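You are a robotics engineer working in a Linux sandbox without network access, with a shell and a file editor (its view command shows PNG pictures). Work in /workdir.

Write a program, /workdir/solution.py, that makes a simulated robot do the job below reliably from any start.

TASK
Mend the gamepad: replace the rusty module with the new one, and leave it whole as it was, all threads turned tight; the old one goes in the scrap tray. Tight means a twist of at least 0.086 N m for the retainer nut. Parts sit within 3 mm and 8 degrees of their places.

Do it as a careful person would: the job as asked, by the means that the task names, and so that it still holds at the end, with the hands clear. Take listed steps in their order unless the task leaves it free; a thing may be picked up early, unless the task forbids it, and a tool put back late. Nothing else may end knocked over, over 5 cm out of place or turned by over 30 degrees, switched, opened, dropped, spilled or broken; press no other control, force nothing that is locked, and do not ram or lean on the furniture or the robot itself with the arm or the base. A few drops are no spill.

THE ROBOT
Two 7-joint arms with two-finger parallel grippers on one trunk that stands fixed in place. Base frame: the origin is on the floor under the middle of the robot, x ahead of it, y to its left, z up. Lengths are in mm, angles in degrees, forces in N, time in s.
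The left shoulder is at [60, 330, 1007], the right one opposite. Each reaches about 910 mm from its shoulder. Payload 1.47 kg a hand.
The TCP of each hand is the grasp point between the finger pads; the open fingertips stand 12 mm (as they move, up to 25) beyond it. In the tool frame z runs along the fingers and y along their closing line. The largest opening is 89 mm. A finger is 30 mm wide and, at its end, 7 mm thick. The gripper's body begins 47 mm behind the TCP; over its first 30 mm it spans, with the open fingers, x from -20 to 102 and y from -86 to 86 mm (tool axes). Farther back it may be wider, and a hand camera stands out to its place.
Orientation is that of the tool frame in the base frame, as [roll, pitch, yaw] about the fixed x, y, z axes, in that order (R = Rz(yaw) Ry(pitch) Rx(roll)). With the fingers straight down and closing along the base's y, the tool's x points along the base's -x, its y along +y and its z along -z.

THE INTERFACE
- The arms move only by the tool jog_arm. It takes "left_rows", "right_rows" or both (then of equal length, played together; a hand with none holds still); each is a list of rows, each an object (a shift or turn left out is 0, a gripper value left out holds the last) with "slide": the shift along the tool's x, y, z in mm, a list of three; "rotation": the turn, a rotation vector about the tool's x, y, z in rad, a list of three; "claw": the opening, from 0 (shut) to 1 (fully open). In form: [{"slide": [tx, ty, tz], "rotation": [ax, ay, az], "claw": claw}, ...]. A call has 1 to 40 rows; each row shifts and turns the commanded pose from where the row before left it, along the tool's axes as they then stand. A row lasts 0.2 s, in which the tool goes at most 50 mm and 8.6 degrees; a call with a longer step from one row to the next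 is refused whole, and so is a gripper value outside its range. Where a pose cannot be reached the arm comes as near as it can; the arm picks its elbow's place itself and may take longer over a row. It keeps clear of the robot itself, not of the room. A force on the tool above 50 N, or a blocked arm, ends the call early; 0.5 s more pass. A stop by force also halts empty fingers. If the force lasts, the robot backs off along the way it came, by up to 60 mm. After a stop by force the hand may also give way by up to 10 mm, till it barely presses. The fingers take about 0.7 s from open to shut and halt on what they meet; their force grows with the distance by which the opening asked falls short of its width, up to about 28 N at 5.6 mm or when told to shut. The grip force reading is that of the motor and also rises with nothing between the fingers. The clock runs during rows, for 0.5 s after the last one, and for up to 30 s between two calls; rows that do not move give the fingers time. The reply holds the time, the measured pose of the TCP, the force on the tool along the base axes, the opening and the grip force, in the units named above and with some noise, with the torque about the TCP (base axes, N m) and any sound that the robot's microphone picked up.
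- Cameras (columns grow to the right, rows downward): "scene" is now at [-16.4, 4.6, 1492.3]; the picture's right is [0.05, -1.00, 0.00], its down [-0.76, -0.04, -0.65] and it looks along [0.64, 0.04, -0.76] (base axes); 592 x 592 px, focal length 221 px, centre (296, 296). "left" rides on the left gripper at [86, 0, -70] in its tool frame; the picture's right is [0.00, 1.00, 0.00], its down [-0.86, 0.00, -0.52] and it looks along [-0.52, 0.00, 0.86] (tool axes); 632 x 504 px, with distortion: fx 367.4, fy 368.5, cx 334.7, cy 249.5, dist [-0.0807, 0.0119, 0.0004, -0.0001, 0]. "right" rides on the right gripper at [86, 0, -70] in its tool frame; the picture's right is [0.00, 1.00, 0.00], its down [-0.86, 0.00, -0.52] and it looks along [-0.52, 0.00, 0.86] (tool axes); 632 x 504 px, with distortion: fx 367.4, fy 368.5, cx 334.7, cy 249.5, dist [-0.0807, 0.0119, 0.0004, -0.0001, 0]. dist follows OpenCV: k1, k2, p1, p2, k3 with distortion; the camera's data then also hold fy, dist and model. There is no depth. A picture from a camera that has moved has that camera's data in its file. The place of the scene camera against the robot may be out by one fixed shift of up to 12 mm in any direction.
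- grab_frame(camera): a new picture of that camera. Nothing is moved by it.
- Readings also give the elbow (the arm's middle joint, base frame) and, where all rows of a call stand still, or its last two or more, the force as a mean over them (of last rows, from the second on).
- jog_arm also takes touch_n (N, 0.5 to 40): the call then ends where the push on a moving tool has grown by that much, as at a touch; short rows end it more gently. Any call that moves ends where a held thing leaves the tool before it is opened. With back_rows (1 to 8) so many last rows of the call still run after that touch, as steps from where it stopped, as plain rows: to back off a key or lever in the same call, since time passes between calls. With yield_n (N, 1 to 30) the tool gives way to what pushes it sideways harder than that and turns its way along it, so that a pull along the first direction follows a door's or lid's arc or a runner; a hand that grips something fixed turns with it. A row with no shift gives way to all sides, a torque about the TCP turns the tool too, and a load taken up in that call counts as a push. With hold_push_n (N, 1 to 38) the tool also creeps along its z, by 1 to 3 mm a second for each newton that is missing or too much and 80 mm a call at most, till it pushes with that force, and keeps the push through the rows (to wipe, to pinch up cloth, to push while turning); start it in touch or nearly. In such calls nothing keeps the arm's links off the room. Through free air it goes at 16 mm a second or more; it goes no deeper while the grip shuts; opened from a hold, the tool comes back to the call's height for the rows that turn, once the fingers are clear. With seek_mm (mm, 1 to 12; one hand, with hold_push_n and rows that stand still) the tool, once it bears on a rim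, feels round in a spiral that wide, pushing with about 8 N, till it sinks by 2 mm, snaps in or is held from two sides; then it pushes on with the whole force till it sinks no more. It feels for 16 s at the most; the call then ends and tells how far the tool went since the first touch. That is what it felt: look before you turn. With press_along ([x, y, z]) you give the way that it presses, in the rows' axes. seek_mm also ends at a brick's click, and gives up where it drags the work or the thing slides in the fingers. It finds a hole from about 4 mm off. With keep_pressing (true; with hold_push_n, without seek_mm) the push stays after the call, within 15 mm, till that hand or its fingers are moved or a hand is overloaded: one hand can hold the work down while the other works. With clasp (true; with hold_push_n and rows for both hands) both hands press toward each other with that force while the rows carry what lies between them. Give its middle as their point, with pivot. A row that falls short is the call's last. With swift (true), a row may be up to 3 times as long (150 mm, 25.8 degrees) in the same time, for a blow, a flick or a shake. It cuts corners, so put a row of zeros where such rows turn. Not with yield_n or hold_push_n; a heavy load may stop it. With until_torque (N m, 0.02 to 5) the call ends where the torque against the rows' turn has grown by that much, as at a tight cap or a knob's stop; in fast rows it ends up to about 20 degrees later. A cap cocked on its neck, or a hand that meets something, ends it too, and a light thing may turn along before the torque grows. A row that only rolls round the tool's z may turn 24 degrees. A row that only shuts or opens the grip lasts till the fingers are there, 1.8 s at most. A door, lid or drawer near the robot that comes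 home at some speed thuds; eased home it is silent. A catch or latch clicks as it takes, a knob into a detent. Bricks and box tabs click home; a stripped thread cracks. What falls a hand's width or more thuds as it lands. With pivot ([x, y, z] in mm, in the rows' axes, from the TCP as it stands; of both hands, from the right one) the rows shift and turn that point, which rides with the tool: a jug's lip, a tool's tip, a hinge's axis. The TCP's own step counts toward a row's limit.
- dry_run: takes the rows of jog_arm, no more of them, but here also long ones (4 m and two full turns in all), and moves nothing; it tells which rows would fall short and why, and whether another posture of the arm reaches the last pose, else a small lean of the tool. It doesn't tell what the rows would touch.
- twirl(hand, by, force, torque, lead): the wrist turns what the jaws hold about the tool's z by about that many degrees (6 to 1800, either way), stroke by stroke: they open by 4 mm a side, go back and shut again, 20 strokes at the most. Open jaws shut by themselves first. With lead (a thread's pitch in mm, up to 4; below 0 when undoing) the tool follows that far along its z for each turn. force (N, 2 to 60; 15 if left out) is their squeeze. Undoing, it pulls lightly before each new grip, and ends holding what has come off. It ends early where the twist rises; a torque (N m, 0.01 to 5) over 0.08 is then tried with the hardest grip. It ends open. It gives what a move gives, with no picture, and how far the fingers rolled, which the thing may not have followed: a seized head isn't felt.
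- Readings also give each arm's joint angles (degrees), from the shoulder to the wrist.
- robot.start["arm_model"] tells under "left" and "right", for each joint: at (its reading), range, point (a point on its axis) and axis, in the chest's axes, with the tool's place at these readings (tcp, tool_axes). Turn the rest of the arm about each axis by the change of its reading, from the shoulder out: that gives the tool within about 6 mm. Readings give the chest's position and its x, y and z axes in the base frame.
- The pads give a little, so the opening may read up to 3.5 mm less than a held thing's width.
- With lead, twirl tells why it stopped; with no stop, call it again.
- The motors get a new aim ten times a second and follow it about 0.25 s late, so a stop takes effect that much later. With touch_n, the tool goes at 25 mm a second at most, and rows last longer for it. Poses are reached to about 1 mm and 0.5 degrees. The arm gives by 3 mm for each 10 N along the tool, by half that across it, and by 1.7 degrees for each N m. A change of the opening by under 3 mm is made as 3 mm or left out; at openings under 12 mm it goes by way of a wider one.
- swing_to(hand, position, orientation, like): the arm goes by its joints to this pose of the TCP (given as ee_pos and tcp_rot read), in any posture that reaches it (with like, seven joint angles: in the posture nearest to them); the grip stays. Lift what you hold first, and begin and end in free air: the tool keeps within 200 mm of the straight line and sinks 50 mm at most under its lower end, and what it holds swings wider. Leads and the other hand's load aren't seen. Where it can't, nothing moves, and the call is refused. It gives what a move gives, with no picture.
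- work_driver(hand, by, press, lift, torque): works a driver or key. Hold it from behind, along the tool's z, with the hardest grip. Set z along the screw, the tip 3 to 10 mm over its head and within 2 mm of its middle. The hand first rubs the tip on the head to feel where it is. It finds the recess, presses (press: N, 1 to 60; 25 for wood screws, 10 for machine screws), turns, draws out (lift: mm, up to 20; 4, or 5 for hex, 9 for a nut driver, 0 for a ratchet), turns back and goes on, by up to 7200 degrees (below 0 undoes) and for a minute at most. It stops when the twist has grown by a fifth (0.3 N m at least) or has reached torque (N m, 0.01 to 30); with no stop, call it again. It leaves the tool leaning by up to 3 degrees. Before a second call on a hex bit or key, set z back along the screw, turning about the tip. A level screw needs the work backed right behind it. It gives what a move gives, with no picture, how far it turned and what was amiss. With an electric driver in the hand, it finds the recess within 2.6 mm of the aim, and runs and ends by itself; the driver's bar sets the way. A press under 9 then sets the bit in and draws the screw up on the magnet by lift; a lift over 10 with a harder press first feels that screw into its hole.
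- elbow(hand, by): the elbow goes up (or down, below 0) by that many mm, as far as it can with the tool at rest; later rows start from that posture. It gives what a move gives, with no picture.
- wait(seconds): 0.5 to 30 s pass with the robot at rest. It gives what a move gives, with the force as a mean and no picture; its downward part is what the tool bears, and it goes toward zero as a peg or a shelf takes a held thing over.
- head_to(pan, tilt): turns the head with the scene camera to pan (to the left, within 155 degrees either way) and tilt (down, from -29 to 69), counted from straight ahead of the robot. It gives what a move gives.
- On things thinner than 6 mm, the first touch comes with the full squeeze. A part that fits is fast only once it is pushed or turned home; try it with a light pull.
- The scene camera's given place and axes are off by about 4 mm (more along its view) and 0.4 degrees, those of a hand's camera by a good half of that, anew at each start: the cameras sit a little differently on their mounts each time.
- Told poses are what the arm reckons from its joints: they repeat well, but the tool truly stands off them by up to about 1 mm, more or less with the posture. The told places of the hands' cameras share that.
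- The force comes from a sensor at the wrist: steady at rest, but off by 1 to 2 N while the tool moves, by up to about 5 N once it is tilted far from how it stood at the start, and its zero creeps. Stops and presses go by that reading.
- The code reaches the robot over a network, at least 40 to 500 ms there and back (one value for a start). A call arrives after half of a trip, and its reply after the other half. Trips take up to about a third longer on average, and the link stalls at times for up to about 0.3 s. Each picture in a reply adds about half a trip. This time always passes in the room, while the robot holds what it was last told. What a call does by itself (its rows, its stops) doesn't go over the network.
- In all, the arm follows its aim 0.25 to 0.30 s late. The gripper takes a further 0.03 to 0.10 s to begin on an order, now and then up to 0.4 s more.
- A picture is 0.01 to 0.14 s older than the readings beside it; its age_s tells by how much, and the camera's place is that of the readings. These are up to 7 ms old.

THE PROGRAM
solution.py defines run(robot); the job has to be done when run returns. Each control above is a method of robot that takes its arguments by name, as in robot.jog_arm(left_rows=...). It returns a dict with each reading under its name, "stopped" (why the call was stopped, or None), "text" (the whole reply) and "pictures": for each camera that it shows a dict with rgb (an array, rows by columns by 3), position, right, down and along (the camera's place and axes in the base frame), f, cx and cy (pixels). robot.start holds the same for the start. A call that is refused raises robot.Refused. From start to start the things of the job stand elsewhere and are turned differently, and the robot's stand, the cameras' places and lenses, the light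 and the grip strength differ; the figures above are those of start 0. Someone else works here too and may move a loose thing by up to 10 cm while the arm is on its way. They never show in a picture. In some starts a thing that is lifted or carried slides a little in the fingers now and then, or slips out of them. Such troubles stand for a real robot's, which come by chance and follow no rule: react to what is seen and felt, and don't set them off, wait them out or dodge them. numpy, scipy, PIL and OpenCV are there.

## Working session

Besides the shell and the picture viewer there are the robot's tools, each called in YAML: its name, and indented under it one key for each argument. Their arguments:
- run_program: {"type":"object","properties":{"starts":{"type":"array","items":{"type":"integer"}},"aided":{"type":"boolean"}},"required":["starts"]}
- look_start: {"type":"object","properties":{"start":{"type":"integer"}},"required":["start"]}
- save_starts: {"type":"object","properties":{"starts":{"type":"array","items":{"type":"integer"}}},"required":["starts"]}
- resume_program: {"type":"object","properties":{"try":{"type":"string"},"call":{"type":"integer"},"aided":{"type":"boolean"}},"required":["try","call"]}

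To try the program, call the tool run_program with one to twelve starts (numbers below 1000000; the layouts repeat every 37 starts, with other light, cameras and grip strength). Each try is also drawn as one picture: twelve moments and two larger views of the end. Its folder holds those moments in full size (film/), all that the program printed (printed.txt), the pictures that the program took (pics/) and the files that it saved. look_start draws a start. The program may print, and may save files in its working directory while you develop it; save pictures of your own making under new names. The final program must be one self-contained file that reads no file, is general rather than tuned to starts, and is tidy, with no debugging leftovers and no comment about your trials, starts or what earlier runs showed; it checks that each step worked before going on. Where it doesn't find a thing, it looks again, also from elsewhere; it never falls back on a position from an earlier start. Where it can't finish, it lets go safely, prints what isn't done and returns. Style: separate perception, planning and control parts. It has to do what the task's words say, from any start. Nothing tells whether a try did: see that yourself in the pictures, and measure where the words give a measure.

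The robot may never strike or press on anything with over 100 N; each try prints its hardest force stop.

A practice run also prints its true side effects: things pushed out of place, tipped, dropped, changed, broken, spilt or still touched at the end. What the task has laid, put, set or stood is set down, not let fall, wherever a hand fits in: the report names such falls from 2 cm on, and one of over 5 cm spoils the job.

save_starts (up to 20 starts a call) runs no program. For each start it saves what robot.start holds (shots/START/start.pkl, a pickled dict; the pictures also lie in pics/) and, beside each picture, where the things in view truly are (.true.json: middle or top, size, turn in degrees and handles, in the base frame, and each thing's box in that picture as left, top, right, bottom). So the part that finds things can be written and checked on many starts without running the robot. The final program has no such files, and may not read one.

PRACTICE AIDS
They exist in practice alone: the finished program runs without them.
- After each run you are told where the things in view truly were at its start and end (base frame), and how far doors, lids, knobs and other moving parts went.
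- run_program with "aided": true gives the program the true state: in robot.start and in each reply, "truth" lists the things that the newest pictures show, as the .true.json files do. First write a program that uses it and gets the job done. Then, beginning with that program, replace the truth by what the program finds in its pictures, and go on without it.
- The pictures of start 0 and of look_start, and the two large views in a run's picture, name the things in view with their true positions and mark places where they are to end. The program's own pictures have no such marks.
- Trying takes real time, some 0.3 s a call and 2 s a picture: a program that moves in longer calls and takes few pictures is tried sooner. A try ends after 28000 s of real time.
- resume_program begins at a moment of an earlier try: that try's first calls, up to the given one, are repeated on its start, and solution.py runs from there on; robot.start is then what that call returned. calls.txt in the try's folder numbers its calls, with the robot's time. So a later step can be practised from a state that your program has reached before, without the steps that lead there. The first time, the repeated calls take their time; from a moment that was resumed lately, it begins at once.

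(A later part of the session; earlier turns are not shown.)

```bash
cd /workdir && cat src/e_move.py
```

```text
# ======================================================================================
# Control
# ======================================================================================

HEAVY = 1.7  # The pad weighs more than this, and each of its parts less.


def row(step):
    return {'slide': step[:3, 3].tolist(), 'rotation': Rotation.from_matrix(step[:3, :3]).as_rotvec().tolist()}


class Arm:
    """One arm and its hand. Every move starts from the measured pose, so errors do not add up."""

    def __init__(self, robot, side, readings):
        self.robot, self.side, self.readings = robot, side, readings
        self.shoulder = np.add(readings['chest position'], readings['arm_model'][side]['point'][0])
        self.tare, self.pressing, self.sounds = np.zeros(3), None, ''

    def read(self, name):
        return np.array(self.readings[f'{self.side}_{name}'], float)

    @property
    def pose(self):
        return frame(self.read('ee_pos'), spin('xyz', self.read('tcp_rot')))

    @property
    def height(self):
        return self.read('ee_pos')[2]

    @property
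    def width(self):
        return float(self.read('width'))

    @property
    def force(self):
        return self.read('wrist_force') - self.tare

    @property
    def twist(self):
        return self.read('moment')[2]

    @property
    def points(self):
        return arm_points(self.pose, self.width, self.shoulder, self.read('elbow'))

    @property
    def twisted(self):
        """Whether the shoulder or the wrist has flipped over, as may happen when the hand leans."""
        angles = self.read('joint angles')
        return np.abs(angles[[0, 2, 4]]).max() > 95 or angles[5] < 10

    @property
    def stopped(self):
        return self.readings['stopped']

    def order(self, control, **arguments):
        try:
            self.readings.update(control(**arguments))
        except self.robot.Refused as refusal:
            raise Trouble(f'a move was refused ({refusal})') from refusal
        self.sounds += ''.join(line for line in self.readings['text'].splitlines() if line.startswith('heard'))
        if 'left the tool' in (self.stopped or ''):
            raise Trouble('the load slipped out of the fingers')

    def play(self, rows, **options):
        for first in range(0, len(rows), 40):
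            self.order(self.robot.jog_arm, **{f'{self.side}_rows': rows[first:first + 40]}, **options)
            if self.stopped:
                break

    def raise_elbow(self, within):
        """Bring the elbow back up, where the planning takes it to be."""
        if length(self.read('elbow') - arm_joints(self.pose, self.shoulder)[2]) > within:
            self.order(self.robot.elbow, hand=self.side, by=150)

    def swing(self, goal):
        """Go by the joints, in free air, into the usual posture: the elbow up and the wrist bent downwards."""
        root, _, elbow = arm_joints(goal, self.shoulder)
        way, mirror = bearing(root - self.shoulder), 1 if self.side == 'right' else -1
        rolls = mirror * np.array([way, 90 * goal[:3, 2] @ heading(way + 90), wrist_roll(goal, elbow) - 180])
        self.order(self.robot.swing_to, hand=self.side, position=goal[:3, 3].tolist(),
                   orientation=Rotation.from_matrix(goal[:3, :3]).as_euler('xyz', degrees=True).tolist(),
                   like=np.array([rolls[0], 10, 0, 90, rolls[1], 80, rolls[2]]).tolist())
        if self.stopped:
            raise Trouble(f'the {self.side} arm did not get into its posture: {self.stopped}')

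    def path(self, goals, stride=45.0, start=None):
        joint = self.read('joint angles')[6] if self.side == 'right' else None
        return path(self.pose if start is None else start, goals, stride, self.shoulder, joint)

    def follow(self, poses, opening=None, **options):
        rows = [row(inverse(a) @ b) for a, b in zip(poses, poses[1:])]
        if opening is not None:
            rows[0]['claw'] = min(1.0, opening / WIDEST)
        self.play(rows, **options)

    def go(self, *goals, opening=None, stride=45.0):
        """Move through free air."""
        self.follow(self.path(goals, stride), opening)
        miss, turn = apart(self.pose, goals[-1])
        if self.stopped or miss > 10 or turn > 4:
            raise Trouble(f'the {self.side} hand did not get to its goal: {self.stopped or "out of reach"}')
        self.zero()

    def zero(self):
        self.tare = self.read('wrist_force')

    def shift(self, vector, stride=45.0, **options):
        self.follow(self.path([moved(self.pose, vector)], stride), **options)

    def settle(self, goal, within=0.6):
        for _ in range(4):
            miss = goal[:3, 3] - self.pose[:3, 3]
            if length(miss[:2]) < within and abs(miss[2]) < 0.8:
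                break
            self.follow(self.path([goal]))

    def lower(self, goal, beyond=0.0, slow=3.0):
        """Go to the goal, the last part and so much beyond it gently; tells whether that touched."""
        near = moved(goal, slow * UP)
        poses = self.path([near])[:-1] if self.height > near[2, 3] else [self.pose]
        self.follow(poses + glide(poses[-1], moved(goal, -beyond * UP), 0, 1.6)[0], touch_n=4.0)
        return bool(self.stopped)

    def grip(self, opening):
        self.play([{'claw': min(1.0, opening / WIDEST)}])

    def strain(self, rise):
        """Aim so much higher or lower against what holds the tool, and aside so as to keep the force upright."""
        step = rise * UP + self.force * (0.35, 0.35, 0)
        self.shift(step, 4.0)
        return step

    def press(self):
        """Press straight down as hard as the arm may, and keep that up until it is told to let up."""
        if self.pressing is None:
            self.pressing = unit(sum(self.strain(-3.5) for _ in range(4)))
        self.play([{}] * 6, hold_push_n=38, press_along=(self.pressing @ self.pose[:3, :3]).tolist(), keep_pressing=True)

    def let_up(self):
        if self.pressing is not None:
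            way, start, self.pressing = self.pressing, self.height, None
            for _ in range(4):
                if self.height < start + 8:
                    self.shift(-20 * way, 7.0)

    def feel_in(self, radius):
        """Feel round on a rim till what the hand holds sinks into its hole."""
        self.play([{}, {}], hold_push_n=8, seek_mm=radius, press_along=(-UP @ self.pose[:3, :3]).tolist())

    def tug(self):
        """Lift a little and come back; tells whether the pad came up with what the hand holds."""
        start = self.pose
        self.shift(4 * UP)
        weight = -self.force[2]
        self.follow(self.path([start]))
        return weight > HEAVY

    def pull(self, limit):
        """Pull upwards, harder and harder; tells whether what the hand holds came loose."""
        start, strained, self.sounds = self.height, 0, ''
        for step in (6, 4, 3, 3, 3, 3, 3, 3, 3, 3):
            strained += self.strain(step)
            if self.stopped:
                return False
            if self.height > start + 3 and ('pop' in self.sounds or -self.force[2] < 2):
                return True
            if self.height > start + 9 or -self.force[2] > limit:
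                break
        self.shift(-strained, 5.0)
        return False


def rolling(degrees, pitch=0.0, rate=23.0):
    """Rows that roll the tool about its axis while it follows a thread."""
    count = int(np.ceil(abs(degrees) / rate))
    return [row(flat(0, 0, pitch * degrees / count / 360, degrees / count)) for _ in range(count)]


Load = namedtuple('Load', 'name pose grip')


class Hands:
    """Looking, taking, carrying and setting down with the right hand, and holding with the left."""

    STATIONS = ((450, -200), (520, 60), (720, -10), (720, -280))
    RESTS = {'left': frame((560, 450, 1110), hand_axes(195, 0, -90)), 'right': upright(500, -620, 980, 180)}

    def __init__(self, robot):
        self.robot, self.readings = robot, dict(robot.start)
        self.worker, self.holder = Arm(robot, 'right', self.readings), Arm(robot, 'left', self.readings)
        self.scene = Scene()
        self.planner = Planner(self.scene, {arm.side: arm.shoulder for arm in (self.worker, self.holder)})
        self.load, self.holding, self.view, self.subject = None, None, None, None

    def look(self):
        self.readings.update(self.robot.grab_frame(camera='right'))
        picture = self.readings.pop('pictures')['right']
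        hands = [(hand_shape(round(self.worker.width), 8), self.worker.pose), (hand_shape(0), self.holder.pose)]
        self.follow_load()
        self.view = View(picture, hands, self.scene.gain).mount(self.scene.mount)
        return self.view

    def look_from(self, poses):
        for pose in poses:
            self.visit(pose, None if self.load else WIDEST)
            yield self.look()

    def overview(self):
        return self.look_from(frame((x, y, 1200), hand_axes(0) @ spin('z', 90)) @ inverse(CAMERA) for x, y in self.STATIONS)

    def look_round(self, x, y):
        return self.look_from(self.planner.viewpoints(np.array([x, y, self.scene.top + 18])))

    def comb(self, name):
        """Search for a thing that rests on the bench: round its last known place, from high up, and all over."""
        first = chain(self.look_round(*self.scene.pose(name)[:2, 3]), self.overview()) if name in self.scene.loose else ()
        views = chain(first, *(self.look_round(*place) for place in self.STATIONS))
        if not any(self.scene.recognise(view, name) for view in views):
            raise Trouble(f'the {name} is nowhere in sight')

    def locate(self, name):
        """Find a thing at or near its known place; tells whether the hand could stay put for that."""
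        if self.scene.recognise(self.look(), name):
            return True
        if name not in ('pad', 'tray'):
            raise Trouble(f'the {name} is not where it was')
        self.let_pad_go()
        self.comb(name)
        return False

    def find(self, name):
        """Find a part in any attitude: round its last known place, else round the places that an overview hints at."""
        def places():
            yield carry(scene.pose(name), scene.shape(name).middle)
            yield from scene.clues(scene.leftovers(list(self.overview()), name), name)
            yield from self.STATIONS

        scene = self.scene
        if not any(scene.spot(list(self.look_round(*place[:2])), name) for place in places()):
            raise Trouble(f'the {name} is nowhere in sight')

    def follow_load(self):
        if self.load and self.load.name in self.scene.loose:
            self.scene.loose[self.load.name] = self.worker.pose @ self.load.pose

    def untwist(self):
        """Take the right hand aside without turning its wrist, and get the arm into its usual posture there."""
        worker, rest = self.worker, self.RESTS['right']
        turn = bearing(rest[:3, 3] - worker.shoulder) - bearing(worker.pose[:3, 3] - worker.shoulder)
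        self.travel(worker, frame(rest[:3, 3], spin('z', turn) @ worker.pose[:3, :3]))
        worker.swing(rest)

    def visit(self, goal, opening):
        """Bring the right hand to a pose; if it arrives empty and upright but twisted, put that right and come again."""
        self.travel(self.worker, goal, opening)
        if self.worker.twisted and tilt_of(goal) > 170 and not self.load:
            self.untwist()
            self.travel(self.worker, goal, opening)

    def travel(self, arm, goal, opening=None):
        """Move a hand, with its load, over everything that is in the way."""
        other = self.holder if arm is self.worker else self.worker
        load = self.load if arm is self.worker else None
        cargo = carry(load.pose, self.scene.shape(load.name).points[::5]) if load else np.empty((0, 3))

        def cloud(pose):
            return np.vstack([arm_points(pose, arm.width if opening is None else opening, arm.shoulder), carry(pose, cargo)])

        for margin in (18, 10, 4):
            space = Space(self.scene, [load.name] if load else [], other.points, margin, 10 if load else 50)
            stations = space.route(arm.pose, goal, arm.shoulder, lambda way: arm.path(way[1:], 15.0, way[0]), cloud)
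            if stations:
                arm.go(*stations, opening=opening, stride=25.0 if load and load.name == 'pad' else 45.0)
                arm.raise_elbow(40 if arm is self.worker else 130)
                return self.follow_load()
        raise Trouble('no clear way was found')

    def hover(self, name, grip, aside=0.0):
        pose = self.scene.pose(name)
        self.visit(moved(pose @ grip.pose, HOVER * UP + aside * pose[:3, 1]), grip.opening)

    def reach_for(self, name, choose, aside=0.0):
        """Hover over a thing until it is seen right below; gives the grip that was chosen."""
        for _ in range(4):
            grip, before = choose(), self.scene.pose(name)
            self.hover(name, grip, aside)
            stayed = self.locate('pad' if name in self.scene.fitted else name)
            miss, turn = apart(before @ grip.pose, self.scene.pose(name) @ grip.pose)
            if stayed and miss < 10 and turn < 10:
                return grip
        raise Trouble(f'the {name} does not stay put')

    def take(self, name, grip):
        worker, goal = self.worker, self.scene.pose(name) @ grip.pose
        if worker.lower(goal, slow=0.0) and worker.height > goal[2, 3] + 2.5:
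            raise Trouble(f'the hand met something on its way to the {name}')
        worker.settle(goal, 0.8)
        soft = kind(name) == 'cap' and name in self.scene.loose
        worker.grip(grip.width - 4.5 if soft else 0)
        if abs(worker.width - grip.width) > grip.play + 5 * soft:
            if name in self.scene.fitted:
                self.loosened(name)
            raise Trouble(f'the fingers missed the {name}')
        offset = carry(inverse(worker.pose), goal[:3, 3]) * (1, 0, 1)
        self.load = Load(name, moved(inverse(grip.pose), offset), grip)

    def loosened(self, seat):
        self.subject = self.scene.loosen(seat)
        self.load = self.load and self.load._replace(name=self.subject)

    def pick(self, name, grips=None):
        self.subject, grips = name, grips or partial(standing_grips, name)
        self.take(name, self.reach_for(name, lambda: self.planner.choose(name, grips(), self.worker.pose)))
        self.worker.shift(12 * UP, 6.0)

    def lift_off(self, over):
        """Lift the load straight up from where the hand took it."""
        worker = self.worker
        worker.follow(worker.path([moved(over, (worker.height + 2 - over[2, 3]) * UP), moved(over, HOVER * UP)]), touch_n=6.0)
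        if worker.stopped or worker.force[2] < -HEAVY:
            worker.lower(over)
            self.let_load_go()
            raise Trouble(f'the {self.subject} is caught')
        self.follow_load()

    def let_load_go(self):
        self.follow_load()
        load, self.load = self.load, None
        self.worker.grip(load.grip.opening)

    def set_down(self, pose):
        """Stand the load at a pose on the bench, and draw the hand away."""
        worker, scene = self.worker, self.scene
        name, goal = self.load.name, pose @ inverse(self.load.pose)
        self.travel(worker, moved(goal, 30 * UP))
        if not worker.lower(goal, beyond=32):
            raise Trouble(f'the {name} did not come down on the bench')
        # A load that touches early has either slid in the fingers or met something; a look tells which.
        early = worker.height - goal[2, 3]
        self.load = self.load._replace(pose=inverse(moved(goal, early * UP)) @ pose)
        self.follow_load()
        if early > 6 and not scene.track(self.look(), name):
            raise Trouble(f'the {name} did not come to rest on the bench')
        self.let_load_go()
        scene.loose[name] = moved(pose, (scene.pose(name) - pose)[:3, 3] * (1, 1, 0))
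        worker.go(moved(worker.pose, HOVER * UP))

    def park(self):
        find = partial(self.planner.parking, self.load.name, self.load.grip)
        try:
            pose = find(self.holder.pose)
        except Trouble:
            self.send_holder_home()
            pose = find()
        self.planner.claims.pop(self.load.name, None)
        self.set_down(pose)

    def drag(self, name):
        """Slide a part out into the open under the fingertips."""
        worker, (pose, shift) = self.worker, self.planner.drag(name)
        self.visit(moved(pose, HOVER * UP), 0)
        worker.settle(moved(pose, HOVER * UP))
        if worker.lower(pose, beyond=5, slow=8):
            worker.shift(-1.5 * UP)
            worker.shift(shift, 6.0)
            self.scene.loose[name] = moved(self.scene.pose(name), shift)
        worker.go(moved(worker.pose, HOVER * UP))

    def retrieve(self, name):
        """Get a part, wherever and however it lies, to stand on the bench where it can be taken as usual."""
        scene, planner = self.scene, self.planner
        self.subject, doubted = name, False
        for _ in range(8):
            self.find(name)
            if scene.seat_under(name):
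                return scene.fit(name, scene.seat_under(name))
            if planner.is_ready(name) or name == 'old module' and scene.in_tray(name):
                return None
            try:
                grip = planner.choose(name, planner.rescue_grips(name), self.worker.pose)
            except Trouble:
                self.drag(name)
                continue
            self.hover(name, grip)
            doubted = not (scene.track(self.look(), name) or doubted)
            if not doubted:
                self.take(name, grip)
                self.lift_off(self.worker.pose)
                self.park()
        raise Trouble(f'the {name} does not stand up')

    def bring_holder(self, hold):
        """Bring the left hand just over the place where it is to bear on the pad."""
        goal = moved(self.scene.pose('pad') @ hold, 18 * UP)
        self.send_holder_home()
        self.travel(self.worker, self.RESTS['right'])
        self.holder.swing(self.planner.perch(goal))
        self.travel(self.holder, self.planner.gateway(goal))
        self.travel(self.holder, goal)

    def bear_down(self, hold):
        goal = self.scene.pose('pad') @ hold
        self.holder.go(moved(goal, 7 * UP))
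        self.holder.settle(moved(goal, 7 * UP))
        if not self.holder.lower(goal, beyond=6, slow=7) or abs(self.holder.height - goal[2, 3]) > 4:
            raise Trouble('the left hand did not find the pad')
        self.holding = hold
        self.holder.press()

    def let_pad_go(self):
        if self.holding is not None:
            self.holding = None
            self.holder.let_up()

    def send_holder_home(self):
        holder = self.holder
        self.let_pad_go()
        if apart(holder.pose, self.RESTS['left'])[0] > 30:
            self.travel(self.worker, self.RESTS['right'])
            if holder.height < self.scene.top + 110:
                self.travel(holder, self.planner.gateway(holder.pose))
            if holder.height < self.RESTS['left'][2, 3]:
                self.travel(holder, self.planner.perch(holder.pose))
            holder.swing(self.RESTS['left'])
```

```bash
cd /workdir && cat src/f_job.py; cat t/dev.py; cat t/x6.py
```

```text
# ======================================================================================
# The job
# ======================================================================================

class Job(Hands):
    """The steps of the repair. Each checks its outcome and may be begun again after a mishap."""

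    def __init__(self, robot):
        super().__init__(robot)
        self.first_views, self.home, self.pad_place, self.rusty = [], None, None, None

    def survey(self):
        for arm in (self.holder, self.worker):
            arm.go(moved(arm.pose, max(0.0, 1110 - arm.height) * UP))
        self.holder.grip(0)
        self.holder.swing(self.RESTS['left'])
        scene, views = self.scene, list(self.overview())
        scene.balance(views)
        scene.chart(views)
        for name in ('pad', 'tray', 'new module'):
            if not scene.search(views, name):
                self.comb(name)
        scene.chart(views)
        self.first_views = views

    def gauge(self):
        """Feel how high the bench is, and learn from the pad how the camera sits on the hand."""
        scene, worker, goal = self.scene, self.worker, self.planner.bare_spot()
        self.travel(worker, moved(goal, 40 * UP), 0)
        if not worker.lower(goal, beyond=25, slow=10):
            raise Trouble('the bench was not felt')
        scene.level(worker.height - fingertip(0))
        views = list(self.look_round(*carry(scene.pose('pad'), (0, 10, 0))[:2]))
        scene.stage(views, 'pad')
        mount, pose, share = calibrate(views, scene.shape('pad'), scene.pose('pad'), scene.mount)
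        if share < 0.5 or len(views) < 3:
            self.comb('pad')
            raise Trouble('the views of the pad do not agree')
        scene.mount, scene.loose['pad'], self.home = mount, pose, pose
        scene.polish([view.mount(mount) for view in self.first_views], 'pad')

    def move_pad(self, pose, within=(12, 8)):
        """See to it that the pad stands at this pose, within a distance and an angle."""
        if np.greater(apart(self.scene.pose('pad'), pose), within).any():
            self.send_holder_home()
            self.pick('pad', partial(self.planner.pad_grips, pose))
            self.set_down(pose)

    def place_pad(self):
        """Put the pad where both hands can work on it, first clearing the new module away if need be."""
        scene, planner = self.scene, self.planner
        pose = planner.work_pose('new module')
        planner.reserve(pose)
        if not (Space(scene, ['pad'], margin=14).clears(carry(pose, BODY.points)) and planner.pad_grips(scene.pose('pad'), pose)):
            self.stand_module()
        self.move_pad(pose)
        self.pad_place = pose

    def stand_module(self):
        if 'new module' not in self.planner.claims:
            self.retrieve('new module')
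            self.planner.claim('new module', self.scene.pose('new module'))

    def hold_pad(self, seat):
        """Bear on the pad with the left hand; a pad that has strayed to where no hold suits goes back to its place."""
        scene, planner = self.scene, self.planner
        if planner.hold(seat, scene.pose('pad'), planner.spaces('pad')) is None:
            self.move_pad(self.pad_place, (1, 0.5))
        pad = scene.pose('pad')
        hold = planner.hold(seat, pad, planner.spaces('pad'))
        if hold is None:
            raise Trouble('the left hand cannot get at the pad')
        self.bring_holder(hold)
        self.reach_for(seat, lambda: grip_for(seat))
        if apart(pad @ hold, scene.pose('pad') @ hold)[0] > 12:
            raise Trouble('the pad has been moved')
        self.bear_down(hold)

    def pull_off(self, seat):
        planner, grip = self.planner, grip_for(seat)
        if not any(self.holding is hold for hold in HOLDS[seat]):
            self.hold_pad(seat)
        self.take(seat, self.reach_for(seat, lambda: grip))
        if self.holder.force[2] < 25:
            self.holder.press()
        over = self.worker.pose
        planner.to_pull.discard(seat)
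        planner.claim_work(self.scene.pose('pad'))
        if not self.worker.pull(33):
            raise Trouble(f'the {seat} did not come loose')
        self.loosened(seat)
        if seat == 'shell':
            self.let_pad_go()
            axis, homewards = bearing(-self.holder.pose[:3, 2]), bearing(self.holder.shoulder - self.holder.pose[:3, 3])
            self.holder.shift(110 * heading(axis + np.clip(wrap(homewards - axis), -25, 15)))
        self.lift_off(over)

    def take_off(self, name):
        if name in self.scene.fitted:
            self.pull_off(name)
            self.park()

    def nut_grip(self, roll, height):
        return grip_for('nut')._replace(pose=upright(0, 0, height, self.nut_look(roll)))

    def unscrew(self):
        if 'nut' not in self.scene.fitted:
            return
        self.send_holder_home()
        worker = self.worker
        grip = self.reach_for('nut', lambda: self.nut_grip(-STROKE / 2, 28))
        self.take('nut', grip)
        start = worker.pose
        for stroke in range(16):
            trial = 4.0 * (stroke >= 5)
            worker.play([row(inverse(worker.pose) @ start), {'claw': 0}, row(frame(3 * UP)),
                         *rolling(-STROKE, PITCH), row(frame(-(3 + trial) * UP)), {}])
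            if trial and worker.force[2] > -1.2 and worker.height > start[2, 3] + 2.5:
                break
            worker.play([row(frame(trial * UP)), {}, {'claw': grip.opening / WIDEST}, *rolling(STROKE)])
        else:
            raise Trouble('the nut does not come off')
        self.loosened('nut')
        self.lift_off(worker.pose)
        self.locate('pad')
        self.park()

    def nut_look(self, roll):
        """The bearing, in the pad's axes, of a hand rolled so far from the middle of its range."""
        return bearing(self.worker.shoulder - self.scene.pose('nut')[:3, 3]) + roll - yaw_of(self.scene.pose('pad'))

    def lift_bar(self):
        if 'bar' not in self.scene.fitted:
            return
        self.take('bar', self.reach_for('bar', lambda: grip_for('bar')))
        self.loosened('bar')
        self.lift_off(self.worker.pose)
        self.park()

    def find_rust(self):
        self.travel(self.worker, moved(self.scene.pose('pad') @ SEATS['bar'] @ grip_for('bar').pose, 90 * UP), WIDEST)
        view = self.look()
        self.scene.track(view, 'pad')
        green = {}
        for seat in MODULES:
            lid = carry(self.scene.pose(seat), np.c_[disc(5.5), np.full(28, 14)])
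            red, leaf, _ = np.median(view.sample(view.project(lid)), 0)
            green[seat] = leaf > red
        if sum(green.values()) != 1:
            raise Trouble('it is not clear which module is rusty')
        self.rusty = min(green, key=green.get)
        self.scene.fitted[self.rusty] = 'old module'
        self.planner.to_pull = {self.rusty}

    def scrap_module(self):
        name = 'old module'
        if self.rusty in self.scene.fitted:
            self.pull_off(self.rusty)
            self.park()
        self.send_holder_home()
        if not self.scene.in_tray(name):
            self.pick(name)
            self.travel(self.worker, moved(self.planner.drop_point(self.load.grip) @ inverse(self.load.pose), 70 * UP))
            self.locate('tray')
            self.set_down(self.planner.drop_point(self.load.grip))

    def seat_grip(self, seat):
        """The hand's pose on the pad that has its load in the seat, turned most nearly as usual."""
        poses = [SEATS[seat] @ turn @ inverse(self.load.pose) for turn in turns(seat)]
        return Grip(min(poses, key=lambda pose: apart(pose, SEATS[seat] @ grip_for(seat).pose)[1]), None, None)

    def check_load(self):
        name = self.load.name
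        taken = self.scene.pose(name)
        if self.scene.track(self.view, name):
            if apart(taken, self.scene.pose(name))[0] > 3:
                raise Trouble(f'the {name} has slid in the fingers')
            self.load = self.load._replace(pose=inverse(self.worker.pose) @ self.scene.pose(name))

    def offer(self, name, seat):
        """Bring a part over its seat and lower it till it bears; gives the hand's pose for the part home."""
        worker, entry = self.worker, ENTRIES[kind(seat)]
        self.pick(name)
        self.reach_for('pad', lambda: self.seat_grip(seat), -100 if seat == 'shell' else 0)
        self.check_load()
        goal = self.scene.pose('pad') @ self.seat_grip(seat).pose
        above = moved(goal, (entry + 2.5) * UP)
        worker.go(moved(goal, HOVER * UP), above, stride=20.0)
        worker.settle(above, 0.5)
        worker.sounds = ''
        worker.lower(goal, beyond=4, slow=entry + 5)
        LOG('  proud', worker.height - goal[2, 3], (worker.pose - goal)[:2, 3])
        if worker.height > goal[2, 3] + PROUD[kind(seat)]:
            worker.feel_in(3)
            LOG('  felt', worker.height - goal[2, 3], (worker.pose - goal)[:2, 3])
        return goal

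    def seated(self, seat):
        name = self.load.name
        self.let_load_go()
        self.scene.fit(name, seat)
        self.planner.claims.pop(name, None)
        self.worker.go(moved(self.worker.pose, HOVER * UP))

    def feel(self, seat):
        """Touch a part in its seat with the shut hand; gives the height of the hand for the part home."""
        thumb = self.reach_for(seat, lambda: thumb_for(seat))
        goal = self.scene.pose(seat) @ thumb.pose
        touched = self.worker.lower(goal, beyond=4, slow=8)
        LOG('  thumb', self.worker.height - goal[2, 3])
        if not touched or not -2.5 < self.worker.height - goal[2, 3] < PROUD[kind(seat)] + 3:
            self.loosened(seat)
            raise Trouble(f'the {seat} is not in its seat')
        return goal[2, 3]

    def press_home(self, seat):
        """Press on a part in its seat; tells whether it lies as low as it should."""
        worker, home = self.worker, self.feel(seat)
        worker.press()
        LOG('  pressed', worker.height - home)
        proud = worker.height - home
        worker.let_up()
        worker.go(moved(worker.pose, (home + HOVER - worker.height) * UP))
        return proud < 1.5

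    def push_on(self, name, seat):
        worker = self.worker
        if seat not in self.scene.fitted:
            self.offer(name, seat)
            self.seated(seat)
        if not (self.press_home(seat) and worker.sounds.count('snap') > worker.sounds.count('pop')):
            self.take(seat, self.reach_for(seat, lambda: grip_for(seat)))
            if not worker.tug():
                self.loosened(seat)
                raise Trouble(f'the {name} did not click home')
            self.let_load_go()
            worker.go(moved(worker.pose, HOVER * UP))

    def fit_module(self):
        self.push_on('new module', self.rusty)
        for seat in MODULES - {self.rusty}:
            self.push_on(seat, seat)

    def lay_bar(self):
        if 'bar' not in self.scene.fitted:
            goal = self.offer('bar', 'bar')
            if self.worker.height > goal[2, 3] + PROUD['bar']:
                raise Trouble('the bar does not lie on the modules')
            self.seated('bar')

    def screw_on(self):
        """Turn the nut down in short steps, bearing on it so that the pad does not turn along."""
        worker, twist = self.worker, 0.0
        if 'nut' not in self.scene.fitted:
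            self.offer('nut', 'nut')
            self.seated('nut')
        grip = self.reach_for('nut', lambda: self.nut_grip(STROKE / 2, 29))
        start = self.scene.pose('nut') @ grip.pose
        if worker.lower(start):
            raise Trouble('the hand met something on its way to the nut')
        for _ in range(14):
            idle, turned = worker.twist, 0.0
            worker.play([row(inverse(worker.pose) @ start), {'claw': 0}, row(frame(4 * UP))])
            if abs(worker.width - grip.width) > 3.5:
                self.loosened('nut')
                raise Trouble('the nut is not on its stud')
            while turned < STROKE - 5 and twist < TIGHT:
                step = min(STROKE - turned, 27.0 if twist < 0.035 else 8.0)
                worker.play(rolling(step, PITCH, 10))
                turned, twist = turned + step, worker.twist - idle
            worker.play([row(frame(-4 * UP)), {'claw': grip.opening / WIDEST}, *rolling(-turned * (twist < TIGHT))])
            if twist >= TIGHT:
                break
        else:
            raise Trouble('the nut does not get tight')
        worker.go(moved(worker.pose, HOVER * UP))
        if worker.sounds.count('pop') > worker.sounds.count('snap'):
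            for seat in MODULES:
                self.press_home(seat)

    def put_back(self):
        if Space(self.scene, ['pad'], margin=1).clears(carry(self.home, BODY.points)):
            self.pad_place = self.home
        self.move_pad(self.pad_place)
        self.locate('pad')
        self.travel(self.worker, self.RESTS['right'])

    def free_hands(self):
        """Stop pressing, stand whatever is still carried on the bench, and take the left hand away."""
        worker, scene = self.worker, self.scene
        worker.let_up()
        self.follow_load()
        name = self.load.name if self.load and self.load.name in scene.loose else None
        if name:
            worker.grip(0)
        if name and worker.width < 2:
            scene.loose[name] = flat(*scene.loose[name][:2, 3], scene.top, yaw_of(scene.loose[name]))
        if not name or worker.width < 2:
            self.load = None
            if worker.read('gripper_force') > 3:
                worker.grip(worker.width + 8)
        elif name != 'pad':
            worker.zero()
            self.lift_off(worker.pose)
        worker.shift(max(0.0, scene.top + 125 - worker.height) * UP, 10.0)
        if worker.twisted:
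            self.untwist()
        if self.load and name == 'pad':
            self.set_down(self.planner.work_pose() if self.pad_place is None else self.pad_place)
        elif self.load:
            self.park()
        self.send_holder_home()

    def recover(self):
        """After a mishap: get the hands, the part in question and the pad ready to begin the step again."""
        self.free_hands()
        if self.pad_place is not None:
            self.comb('pad')
        if self.subject in self.scene.loose and self.subject != 'pad':
            self.retrieve(self.subject)
        if self.pad_place is not None:
            self.move_pad(self.pad_place)

    def persist(self, step):
        """Do a step, beginning it again after a mishap."""
        self.subject = None
        for attempt in range(6):
            try:
                if attempt:
                    self.recover()
                return step()
            except Trouble as trouble:
                print(f'Mishap: {trouble}.')
                LOG('MISHAP', trouble); self.look()
        raise Trouble('it went wrong again and again')

    def give_up(self):
        """Let go safely and take the hands away."""
        for step in (self.free_hands, partial(self.travel, self.worker, self.RESTS['right'])):
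            try:
                step()
            except Trouble as trouble:
                print(f'The hands may not be clear: {trouble}.')

    def steps(self):
        return [('find the things', self.survey), ('gauge the bench', self.gauge), ('put the pad to hand', self.place_pad),
                ('stand the new module up', self.stand_module),
                *[(f'take off the {name}', partial(self.take_off, name)) for name in ('left cap', 'right cap', 'cross', 'shell')],
                ('unscrew the nut', self.unscrew), ('lift off the bar', self.lift_bar),
                ('find the rusty module', self.find_rust), ('scrap the rusty module', self.scrap_module),
                ('fit the new module', self.fit_module), ('lay the bar on', self.lay_bar),
                ('screw the nut on', self.screw_on),
                *[(f'fit the {name}', partial(self.push_on, name, name)) for name in ('shell', 'cross', 'right cap', 'left cap')],
                ('put the pad back', self.put_back)]


STROKE, PITCH, TIGHT = 270.0, 0.8, 0.13


def run(robot):
    job = Job(robot)
    steps = job.steps()
    for number, (_, step) in enumerate(steps):
        try:
            job.persist(step)
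        except Trouble as trouble:
            print(f'Giving up: {trouble}. Not done: {"; ".join(text for text, _ in steps[number:])}.')
            return job.give_up()
    print('The gamepad is mended, and the rusty module lies in the scrap tray.')
import pickle, time, traceback, sys, os, inspect
RESUME=[]; STOP=None; DROPS=(); SEED=0; SAVE=True
#CONFIG
class Spy:
    def __init__(s,robot,n): s._r=robot; s.n=n; s.start=robot.start; s.Refused=robot.Refused; s.f=open('log.txt','w')
    def log(s,*a): print(*a,file=s.f,flush=True)
    job=None; known={}; rel=None
    def truth(s,r):
        if not r.get('truth') or not s.job or 'right_ee_pos' not in r: return
        load=s.job.load; hand=frame(r['right_ee_pos'],spin('xyz',r['right_tcp_rot']))
        ts=[t for t in r['truth'] if 'centre' in t and any(w in t['name'] for w in ('gamepad','module','shell','cross','thumb','retainer','tray'))]
        key={'pad':'body','shell':'shell','cap':'cap','cross':'cross','nut':'nut','bar':'bar','module':'module','old module':'module'}[kind(load.name)] if load else None
        if load:
            exp=carry(hand@load.pose,s.job.scene.shape(load.name).middle if load.name!='pad' else BODY.middle)
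            c=[t for t in ts if key in t['name']]
            if c:
                t=min(c,key=lambda t:length(t['centre']-exp)); d=(t['centre']-exp)@hand[:3,:3]
                if s.rel is None or s.rel[0]!=load.name or length(d-s.rel[1])>1.6 or abs(t['tilt']-s.rel[2])>2:
                    s.log('      TRUE load',load.name,'off(tool)',d.round(1),'tilt',t['tilt'],'yaw',t['yaw'],'at',t['centre']); s.rel=(load.name,d,t['tilt'])
        else: s.rel=None
        for t in ts:
            if key and (key in t['name'] or load.name=='pad'): s.known.pop(t['name'],None); continue
            if t['name'] in('module','thumb cap'):
                old=s.known.setdefault(t['name'],[])
                if old and min(length(np.subtract(t['centre'],o)) for o in old)>4: s.log('      TRUE new place',t['name'],t['centre'],t['yaw'],'tilt',t['tilt'])
                old.append(t['centre']); continue
            o=s.known.get(t['name'])
            if o and length(np.subtract(t['centre'],o))>4: s.log('      TRUE moved',t['name'],o,'->',t['centre'],t['yaw'],'tilt',t['tilt'])
            s.known[t['name']]=t['centre']
    step=0; counts={}
    def inject(s,name,k,who):
        load=s.job and s.job.load
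        if not (name=='jog_arm' and load and 'right_rows' in k and 'travel' in who): return False
        key=(s.step,load.name); s.counts[key]=s.counts.get(key,0)+1
        if s.counts[key]>1 or key not in DROPS: return False
        rng=np.random.default_rng(int(abs(s.job.worker.pose[0,3])*10)+SEED); rows=k['right_rows']; n=int(rng.integers(len(rows)))
        rows=[dict(r) for r in rows[:n+2]]; rows[n]['claw']=min(1,(s.job.worker.width+14)/89)
        k['right_rows']=rows+[{}]; s.log('   INJECT',key,n,'of',len(rows)); return True
    def __getattr__(s,name):
        fn=getattr(s._r,name)
        def call(**k):
            who='>'.join([f.function for f in inspect.stack(0)[1:9] if f.function not in('play','follow','run','<lambda>','<listcomp>','<module>','dev_run','_run_code','_run_module_as_main')][:4][::-1])
            hit=s.inject(name,k,who)
            r=fn(**k); s.n+=1; s.last=r
            if hit: r['stopped']='test: it has left the tool'
            s.truth(r)
            if name=='grab_frame': s.log(s.n,who,'PIC'); return r
            h='left' if 'left_rows' in k or k.get('hand')=='left' else 'right'
            x=[l for l in r['text'].split('\n') if not l.startswith(('stopped in','left_','right_','t:','chest','head','left joints','right joints','truth'))]
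            s.log(s.n,who,h[0].upper(),'t',r['t'],r.get(h+'_ee_pos'),'F',r.get(h+'_wrist_force'),'Mz',r[h+'_moment'][2],'w',r[h+'_width'],('STOP '+r['stopped'][:70]) if r['stopped'] else '',*x,('q '+str([round(q) for q in r[h+'_joint angles']]))+' el '+str(round(r[h+'_elbow'][2])) if 'travel' in who or 'swing' in who or (h=='left' and who.endswith('press')) else '')
            return r
        return call
def dev_run(robot):
    state=min((pickle.load(open(f,'rb')) for f in RESUME),key=lambda s:abs(s['readings']['t']-robot.start['t'])) if RESUME and robot.start['t']>5 else None
    spy=Spy(robot,state['n'] if state else 0)
    if state: spy.start={**state['readings'],**robot.start}
    job=Job(spy); first=0; spy.job=job
    if state:
        job.scene.__dict__.update(state['scene']); job.planner.claims=state['claims']; first=state['k']; job.holder.pressing=state.get('pressing',-UP if state['holding'] else None)
        job.scene.fitted=state['fitted'] if isinstance(state['fitted'],dict) else {n:'old module' if r else n for n,r in state['fitted']}
        job.__dict__.update(state['job']); job.planner.to_pull=state.get('to_pull',set()); job.holding=HOLDS[state['holding'][0]][state['holding'][1]] if state['holding'] else None
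    acc=Scene.accept
    def accept(self,name,pose,share):
        old=self.loose.get(name); spy.log('    see',name,pose[:3,3].round(1),round(yaw_of(pose),1),'share',round(share,2),'' if old is None else (pose[:3,3]-old[:3,3]).round(1)); return acc(self,name,pose,share)
    Scene.accept=accept
    fnd=Hands.find
    def find(self,name):
        fnd(self,name); p=self.scene.pose(name); m=carry(p,self.scene.shape(name).middle); ts=[t for t in getattr(spy,'last',{}).get('truth',[]) if 'centre' in t and name.split()[-1] in t['name']]
        t=min(ts,key=lambda t:length(t['centre']-m)) if ts else None
        spy.log('    FOUND',name,m.round(1),'tilt',round(tilt_of(p)),*(('err',(m-t['centre']).round(1),'true tilt',t['tilt']) if t else ()))
    Hands.find=find
    spt=Scene.spot
    def spot(self,views,name):
        if SAVE: pickle.dump(dict(name=name,views=[dict(rgb=v.rgb.astype(np.float16),told=v.told,pose=v.pose,lens=v.lens,warp=v.warp,hands=[p for _,p in v.hands]) for v in views],truth=spy.last.get('truth'),scene=self.__dict__),open(f'spot{spy.n}.pkl','wb'))
        return spt(self,views,name)
    Scene.spot=spot
    cho=Planner.choose
    def choose(self,name,grips,hand):
        g=cho(self,name,grips,hand)
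        if g.cost not in(0,50): spy.log('    GRIP',name,'lean',round(180-tilt_of(self.scene.pose(name)@g.pose)),'w',round(g.width),'rest',round(tilt_of(g.rest)),'cost',round(g.cost))
        return g
    Planner.choose=choose
    globals()['LOG']=spy.log
    steps=job.steps()
    for k in range(first,len(steps) if STOP is None else STOP):
        text,step=steps[k]; spy.step=k; spy.log('=====',k,text,'call',spy.n)
        pickle.dump(dict(n=spy.n,k=k,readings={a:b for a,b in job.readings.items() if a!='pictures'},scene={a:b for a,b in job.scene.__dict__.items() if a!='fitted'},
            fitted=dict(job.scene.fitted),claims=job.planner.claims,pressing=job.holder.pressing,to_pull=job.planner.to_pull,holding=next(((n,k) for n in HOLDS for k,h in enumerate(HOLDS[n]) if h is job.holding),None),
            job={a:b for a,b in job.__dict__.items() if a not in('robot','readings','worker','holder','scene','planner','load','holding','view','first_views')}),open(f'ck{k}.pkl','wb'))
        try: getattr(job,'persist',lambda s:s())(step)
        except Exception as e:
            spy.log(traceback.format_exc()); print('FAILED step',k,text,repr(e)); spy.grab_frame(camera='right'); spy.grab_frame(camera='scene'); return
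    spy.log('mount',job.scene.mount.round(2),'top',job.scene.top)
    k=len(steps) if STOP is None else STOP
    pickle.dump(dict(n=spy.n,k=k,readings={a:b for a,b in job.readings.items() if a!='pictures'},scene={a:b for a,b in job.scene.__dict__.items() if a!='fitted'},
            fitted=dict(job.scene.fitted),claims=job.planner.claims,pressing=job.holder.pressing,to_pull=job.planner.to_pull,holding=next(((n,k) for n in HOLDS for k,h in enumerate(HOLDS[n]) if h is job.holding),None),
            job={a:b for a,b in job.__dict__.items() if a not in('robot','readings','worker','holder','scene','planner','load','holding','view','first_views')}),open(f'ck{k}.pkl','wb'))
    spy.log('=====',k,'end call',spy.n); print('done to step',k)
run=dev_run
DROPS={(4,'left cap'),(6,'cross'),(8,'nut'),(9,'bar')}
```

```bash
cd /workdir && cat build.py; cat t/ed.py; python3 sm.py 055 054 053; cat runs/055_start31/printed.txt; ls runs/055_start31 runs/053_start0; cat w/h7.py; cat w/h6.py; cat w/ck.py
```

```text
import sys,glob
parts=[open(f).read().rstrip('\n') for f in sorted(glob.glob('/workdir/src/?_*.py'))]
if len(sys.argv)>1: parts.append(open(sys.argv[1]).read().rstrip('\n'))
open('/workdir/solution.py','w').write('\n\n\n'.join(parts)+'\n')
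compile(open('/workdir/solution.py').read(),'solution.py','exec')
def sub(f,a,b,n=1):
    f='/workdir/'+f
    s=open(f).read(); assert s.count(a)>=1,(f,a); open(f,'w').write(s.replace(a,b) if n==0 else s.replace(a,b,n))
def between(f,a,b,new):
    f='/workdir/'+f
    s=open(f).read(); i=s.index(a); j=s.index(b,i+1) if b else len(s); open(f,'w').write(s[:i]+new+s[j:])
B,C,D,E,F='src/b_shapes.py','src/c_see.py','src/d_plan.py','src/e_move.py','src/f_job.py'
## 053_start0 last step 3 pull {} Mz 0 unscrew calls 0
   hold {}
   seat
   heard
   low 3:new module 0.01
    3: 44 visit>travel>raise_elbow>order R t 85.9 [728.8, -109.3, 959.9] out of reach, approached as far as the arm can: row 1 q [34, 38, -24, 73, 18, 57, 101] el 1209
    3: 49 visit>travel>raise_elbow>order R t 106.5 [751.5, -102.5, 872.8] out of reach, approached as far as the arm can: row 1 q [6, 47, 18, 71, -17, 48, -101] el 1170
    3: 68 visit>travel>raise_elbow>order R t 152.9 [739.1, -122.1, 872.9] out of reach, approached as far as the arm can: row 1 q [3, 43, 20, 78, -19, 46, -100] el 1187
    3: 86 visit>travel>raise_elbow>order R t 203.1 [740.7, -122.6, 873.3] out of reach, approached as far as the arm can: row 1 q [2, 44, 20, 78, -19, 46, -100] el 1186
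    3: MISHAP the new module cannot be got at
    3: 99 visit>travel>raise_elbow>order R t 234.0 [621.0, -75.1, 878.0] out of reach, approached as far as the arm can: row 1 q [8, 35, 22, 86, -14, 62, -102] el 1220
    3: 110 visit>travel>raise_elbow>order R t 247.8 [759.3, -113.7, 950.4] out of reach, approached as far as the arm can: row 1 q [32, 38, -21, 76, 18, 44, 101] el 1206
    3: MISHAP the new module cannot be got at
    3: 115 visit>travel>raise_elbow>order R t 268.3 [621.6, -74.3, 878.6] out of reach, approached as far as the arm can: row 1 q [22, 33, 2, 86, -1, 61, -109] el 1224
    3: 124 visit>travel>raise_elbow>order R t 279.5 [794.0, -102.2, 867.0] out of reach, approached as far as the arm can: row 1 q [30, 52, -20, 67, 23, 40, 43] el 1147
    3: 127 visit>travel>raise_elbow>order R t 283.2 [759.3, -112.6, 950.0] out of reach, approached as far as the arm can: row 1 q [34, 39, -24, 76, 21, 45, 99] el 1203
    3: MISHAP the new module cannot be got at
## 054_start1 last step 20 pull {} Mz 0 unscrew calls 0
   hold {}
   seat 16:pr4.4,fe-1.7,pr-0.2 17:pr1.3,pr0.2 18:pr0.8,pr0.3
   heard 16:order:snap 17:order:snap 18:order:snap
    16: 476 push_on>offer>feel_in>order R t 968.5 [613.6, 36.6, 811.9] STOP stopped in row 2 (right hand): it sank and bears again, or is held fro the right tool went since the f
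    19: 545 set_down>travel>raise_elbow>order R t 1078.8 [627.0, -45.3, 811.6] out of reach, approached as far as the arm can: row 1 q [9, 44, 24, 83, -20, 57, -135] el 1183
## 055_start31 last step 20 pull {} Mz 0.13 unscrew calls 0
   hold {}
   seat 12:pr2.2,pr-0.7,pr-0.6 13:pr0.4 14:pr4.4 15:pr1.4,pr-0.5 16:pr1.2,pr0.4 17:pr5.7,fe0.9,pr0.4 18:pr1.0,pr0.4
   heard 12:order:snap 15:order:snap 16:order:snap 17:order:snap 18:order:snap
    12: 266 push_on>offer>go>order R t 554.1 [652.7, -147.6, 802.2] STOP stopped in row 5 (right hand): the held thing left the tool; the comma 
    12: MISHAP the load slipped out of the fingers
    12: 272 visit>travel>raise_elbow>order R t 565.9 [636.9, -174.5, 876.9] out of reach, approached as far as the arm can: row 1 q [3, 30, 15, 92, -9, 59, -105] el 1235
    12: 291 set_down>travel>raise_elbow>order R t 608.5 [504.2, -134.1, 798.7] out of reach, approached as far as the arm can: row 1 q [107, 62, -65, 124, 174, -4, -93] el 1125
    12: 296 visit>travel>raise_elbow>order R t 621.5 [532.9, -138.8, 878.6] out of reach, approached as far as the arm can: row 1 q [18, 44, 8, 69, 174, -68, 74] el 1182
    12: 298 untwist>travel>raise_elbow>order R t 625.5 [499.5, -619.9, 980.4] out of reach, approached as far as the arm can: row 1 q [-41, 51, 23, 41, 162, -90, 78] el 1152
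    13: 350 visit>travel>go>order R t 710.1 [644.9, -177.7, 845.9] STOP stopped in row 5 (right hand): the held thing left the tool; the comma q [24, 33, -12, 92, 8, 55, 114] el 
    13: MISHAP the load slipped out of the fingers
    13: 356 visit>travel>raise_elbow>order R t 720.8 [636.3, -174.0, 880.1] out of reach, approached as far as the arm can: row 1 q [4, 30, 14, 92, -8, 59, -105] el 1236
    13: 369 visit>travel>raise_elbow>order R t 737.9 [596.1, -162.7, 816.9] out of reach, approached as far as the arm can: row 1 q [38, 30, -23, 105, 15, 48, 118] el 1237
    13: 375 set_down>travel>raise_elbow>order R t 747.1 [571.3, -163.3, 796.4] out of reach, approached as far as the arm can: row 1 q [39, 28, -23, 112, 15, 43, 118] el 1242
    13: 394 visit>travel>go>order R t 786.5 [643.0, -175.2, 844.6] STOP stopped in row 23 (right hand): the held thing left the tool; the comm q [31, 34, -20, 92, 14, 56, 105] el
Mishap: the load slipped out of the fingers.
Mishap: the load slipped out of the fingers.
Mishap: the load slipped out of the fingers.
Mishap: the hand met something on its way to the nut.
Mishap: the load slipped out of the fingers.
done to step 20
runs/053_start0:
calls.txt
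ck3.pkl
film.png
log.txt
printed.txt
solution.py
spot111.pkl
spot128.pkl
spot143.pkl
spot158.pkl
spot174.pkl
spot45.pkl
spot58.pkl
spot77.pkl
spot95.pkl

runs/055_start31:
calls.txt
ck12.pkl
ck13.pkl
ck14.pkl
ck15.pkl
ck16.pkl
ck17.pkl
ck18.pkl
ck19.pkl
ck20.pkl
film.png
log.txt
printed.txt
solution.py
spot283.pkl
spot309.pkl
spot367.pkl
spot388.pkl
spot410.pkl
spot429.pkl
from h2 import *
import time
for run,k,name in (('052_start0',3,'new module'),('052_start1',16,'cross')):
    job=ck(run,k); S=job.scene; P=job.planner
    st=pickle.load(open(sorted(glob.glob(f'/workdir/runs/{run}/spot*.pkl'),key=lambda f:int(f.split('spot')[1][:-4]))[-1],'rb')); S.__dict__.update(st['scene'])
    t=time.time(); p,s=P.drag(name); print(p[:3,3],round(180-tilt_of(p)),round(wrist_roll(p,P.shoulders['right'])),s,round(time.time()-t,1))
    S.loose[name]=moved(S.pose(name),s); g=P.choose(name,P.rescue_grips(name),p); print('then',round(180-tilt_of(S.pose(name)@g.pose)),round(tilt_of(g.rest)),round(g.cost))
from h2 import *
run,k,name=sys.argv[1],int(sys.argv[2]),sys.argv[3]
job=ck(run,k); S=job.scene; P=job.planner
st=pickle.load(open(sorted(glob.glob(f'/workdir/runs/{run}/spot*.pkl'),key=lambda f:int(f.split('spot')[1][:-4]))[-1],'rb')); S.__dict__.update(st['scene'])
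print({k:(v[:3,3].round(),round(tilt_of(v)),round(yaw_of(v))) for k,v in S.loose.items()})
G=P.rescue_grips(name); pose=S.pose(name); sh=P.shoulders['right']; sp=Space(S,[name],margin=2)
for g in G:
    p=pose@g.pose; pts=arm_points(p,g.opening,sh); r=sp.heights[cells(pts)]-pts[:,2]
    print(round(180-tilt_of(p)),round(bearing(-p[:3,2])),'rest',round(tilt_of(g.rest)),'cost',round(g.cost),'slack',round(slack(p,sh)),round(slack(moved(p,70*UP),sh)),'roll',round(wrist_roll(p,sh)),'rise',round(r.max(),1),pts[r.argmax()])
cv2.imwrite('/workdir/w/o.png',np.hstack([np.clip(v['rgb'],0,255).astype(np.uint8)[:,:,::-1] for v in (st['views'][0],st['views'][2])]))
try: g=P.choose(name,G,job.worker.pose); print('chosen',g.cost)
except Trouble as e: print(e)
print(P.is_ready(name))
g=G[0]; p=pose@g.pose; print(P.suits(p,g.opening,sp,spare=-6), wrist_is_free(p,sh,'right'), sp.clears(arm_points(p,g.opening,sh)), sh, P.shoulders, P.scene is S)
import sys,glob,pickle,numpy as np
src='\n\n'.join(open(f).read() for f in sorted(glob.glob('/workdir/src/?_*.py')))
import types
M=types.ModuleType('solution'); M.__dict__['LOG']=print; exec(compile(src,'src','exec'),M.__dict__)
globals().update({k:v for k,v in M.__dict__.items() if not k.startswith('__')})
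class R: pass
def ck(run,k):
    st=pickle.load(open((glob.glob(f'/workdir/runs/{run}')+glob.glob(f'/workdir/runs/{run}*'))[0]+f'/ck{k}.pkl','rb'))
    r=R(); r.start=st['readings']; job=Job(r)
    job.scene.__dict__.update(st['scene']); job.planner.claims=st['claims']
    job.scene.fitted=st['fitted'] if isinstance(st['fitted'],dict) else {n:'old module' if x else n for n,x in st['fitted']}
    job.__dict__.update(st['job']); return job
```

```bash
cd /workdir && grep -n -e MISHAP -e TRUE -e FOUND -e GRIP -e '=====' runs/055_start31/log.txt | cut -c1-170 | head -120
```

```text
1:===== 12 fit the new module call 258
2:      TRUE new place thumb cap [716.0, -362.0, 748.0] -105.0 tilt 0
6:      TRUE new place module [638.0, -205.0, 774.0] -104.0 tilt 0
9:      TRUE load new module off(tool) [-1.1 -0.1  0.6] tilt 0 yaw -83.0 at [644.0, -285.0, 772.0]
15:      TRUE load new module off(tool) [59.3 -0.5 17.2] tilt 0 yaw -104.0 at [638.0, -205.0, 774.0]
17:MISHAP the load slipped out of the fingers
20:      TRUE new place module [638.0, -205.0, 774.0] -104.0 tilt 0
54:    FOUND new module [ 594.6 -194.   750.7] tilt 90 err [ 0.6 -1.   0.7] true tilt 90
55:    GRIP new module lean 35 w 20 rest 0 cost 10
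62:      TRUE load new module off(tool) [ 0.4 -0.7  0.2] tilt 90 yaw 149.0 at [595.0, -193.0, 800.0]
64:      TRUE load new module off(tool) [ 0.2 -0.1  0.2] tilt 0 yaw 167.0 at [532.0, -140.0, 795.0]
68:      TRUE new place module [638.0, -205.0, 774.0] -104.0 tilt 0
89:    FOUND new module [ 532.7 -140.5  760.7] tilt 0 err [-0.3 -0.5  0.7] true tilt 0
95:      TRUE load new module off(tool) [0.  0.1 0.1] tilt 0 yaw 167.0 at [533.0, -140.0, 772.0]
105:      TRUE new place module [638.0, -205.0, 774.0] -104.0 tilt 0
137:===== 13 lay the bar on call 344
143:      TRUE load bar off(tool) [-0.9 -0.4  0.5] tilt 0 yaw -104.0 at [573.0, -155.0, 754.0]
145:      TRUE load bar off(tool) [-3.8 50.9 78.3] tilt 5 yaw -111.0 at [597.0, -161.0, 743.0]
147:MISHAP the load slipped out of the fingers
149:      TRUE load bar off(tool) [-3.9 50.8 79.3] tilt 0 yaw -110.0 at [597.0, -161.0, 742.0]
170:    FOUND bar [ 597.4 -161.9  742.7] tilt 0 err [ 0.4 -0.9  0.7] true tilt 0
171:    GRIP bar lean 0 w 18 rest 0 cost 4
178:      TRUE load bar off(tool) [-1.  -0.3  1.1] tilt 0 yaw -111.0 at [598.0, -161.0, 792.0]
198:    FOUND bar [ 572.9 -164.4  742.7] tilt 0 err [-0.1 -1.4  0.7] true tilt 0
204:      TRUE load bar off(tool) [0.9 0.3 1.2] tilt 0 yaw -111.0 at [574.0, -163.0, 754.0]
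206:      TRUE load bar off(tool) [-13.1 -18.9  55.3] tilt 135 yaw 176.0 at [664.0, -165.0, 765.0]
208:MISHAP the load slipped out of the fingers
232:    FOUND bar [ 663.4 -165.6  765.4] tilt 43 err [-0.6 -0.6  0.4] true tilt 135
233:    GRIP bar lean 43 w 18 rest 0 cost 17
239:      TRUE load bar off(tool) [0.2 0.2 0.4] tilt 136 yaw 176.0 at [663.0, -165.0, 815.0]
241:      TRUE load bar off(tool) [-0.8 -1.   0. ] tilt 179 yaw 155.0 at [556.0, -146.0, 777.0]
259:    FOUND bar [ 557.3 -148.5  742.7] tilt 0 err [ 0.3 -0.5  0.7] true tilt 180
265:      TRUE load bar off(tool) [-0.1  0.2  0.2] tilt 180 yaw 155.0 at [557.0, -148.0, 755.0]
272:      TRUE load bar off(tool) [-1.8  0.8  1.1] tilt 180 yaw -104.0 at [645.0, -175.0, 798.0]
278:===== 14 screw the nut on call 441
286:      TRUE load nut off(tool) [ 0.7 -0.1  0.4] tilt 0 yaw -98.0 at [580.0, -68.0, 757.0]
304:MISHAP the hand met something on its way to the nut
412:===== 15 fit the shell call 565
419:      TRUE load shell off(tool) [-0.1 -0.2  1.5] tilt 0 yaw -105.0 at [757.0, -243.0, 768.0]
445:===== 16 fit the cross call 589
452:      TRUE load cross off(tool) [ 1.3 -0.   0.9] tilt 0 yaw -45.0 at [732.0, -403.0, 757.0]
463:      TRUE load cross off(tool) [-0.3 -0.3  0.1] tilt 0 yaw -106.0 at [678.0, -130.0, 793.0]
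482:===== 17 fit the right cap call 616
488:      TRUE load right cap off(tool) [ 0.4 -0.5  0.9] tilt 0 yaw -105.0 at [717.0, -362.0, 760.0]
495:      TRUE load right cap off(tool) [-0.7 -0.1 -0.3] tilt 0 yaw -161.0 at [638.0, -207.0, 806.0]
501:      TRUE new place thumb cap [639.0, -207.0, 796.0] -161.0 tilt 0
518:===== 18 fit the left cap call 640
524:      TRUE load left cap off(tool) [ 0.   0.  -0.1] tilt 0 yaw -106.0 at [677.0, -340.0, 760.0]
533:      TRUE new place thumb cap [638.0, -207.0, 795.0] -161.0 tilt 0
550:===== 19 put the pad back call 662
557:      TRUE load pad off(tool) [-0.5  1.6  1.6] tilt 0 yaw -105.0 at [637.0, -176.0, 778.0]
559:      TRUE load pad off(tool) [-0.6  2.8 32. ] tilt 0 yaw 8.0 at [648.0, -170.0, 766.0]
561:MISHAP the load slipped out of the fingers
564:      TRUE new place thumb cap [676.0, -157.0, 795.0] -48.0 tilt 0
575:===== 20 end call 678
```

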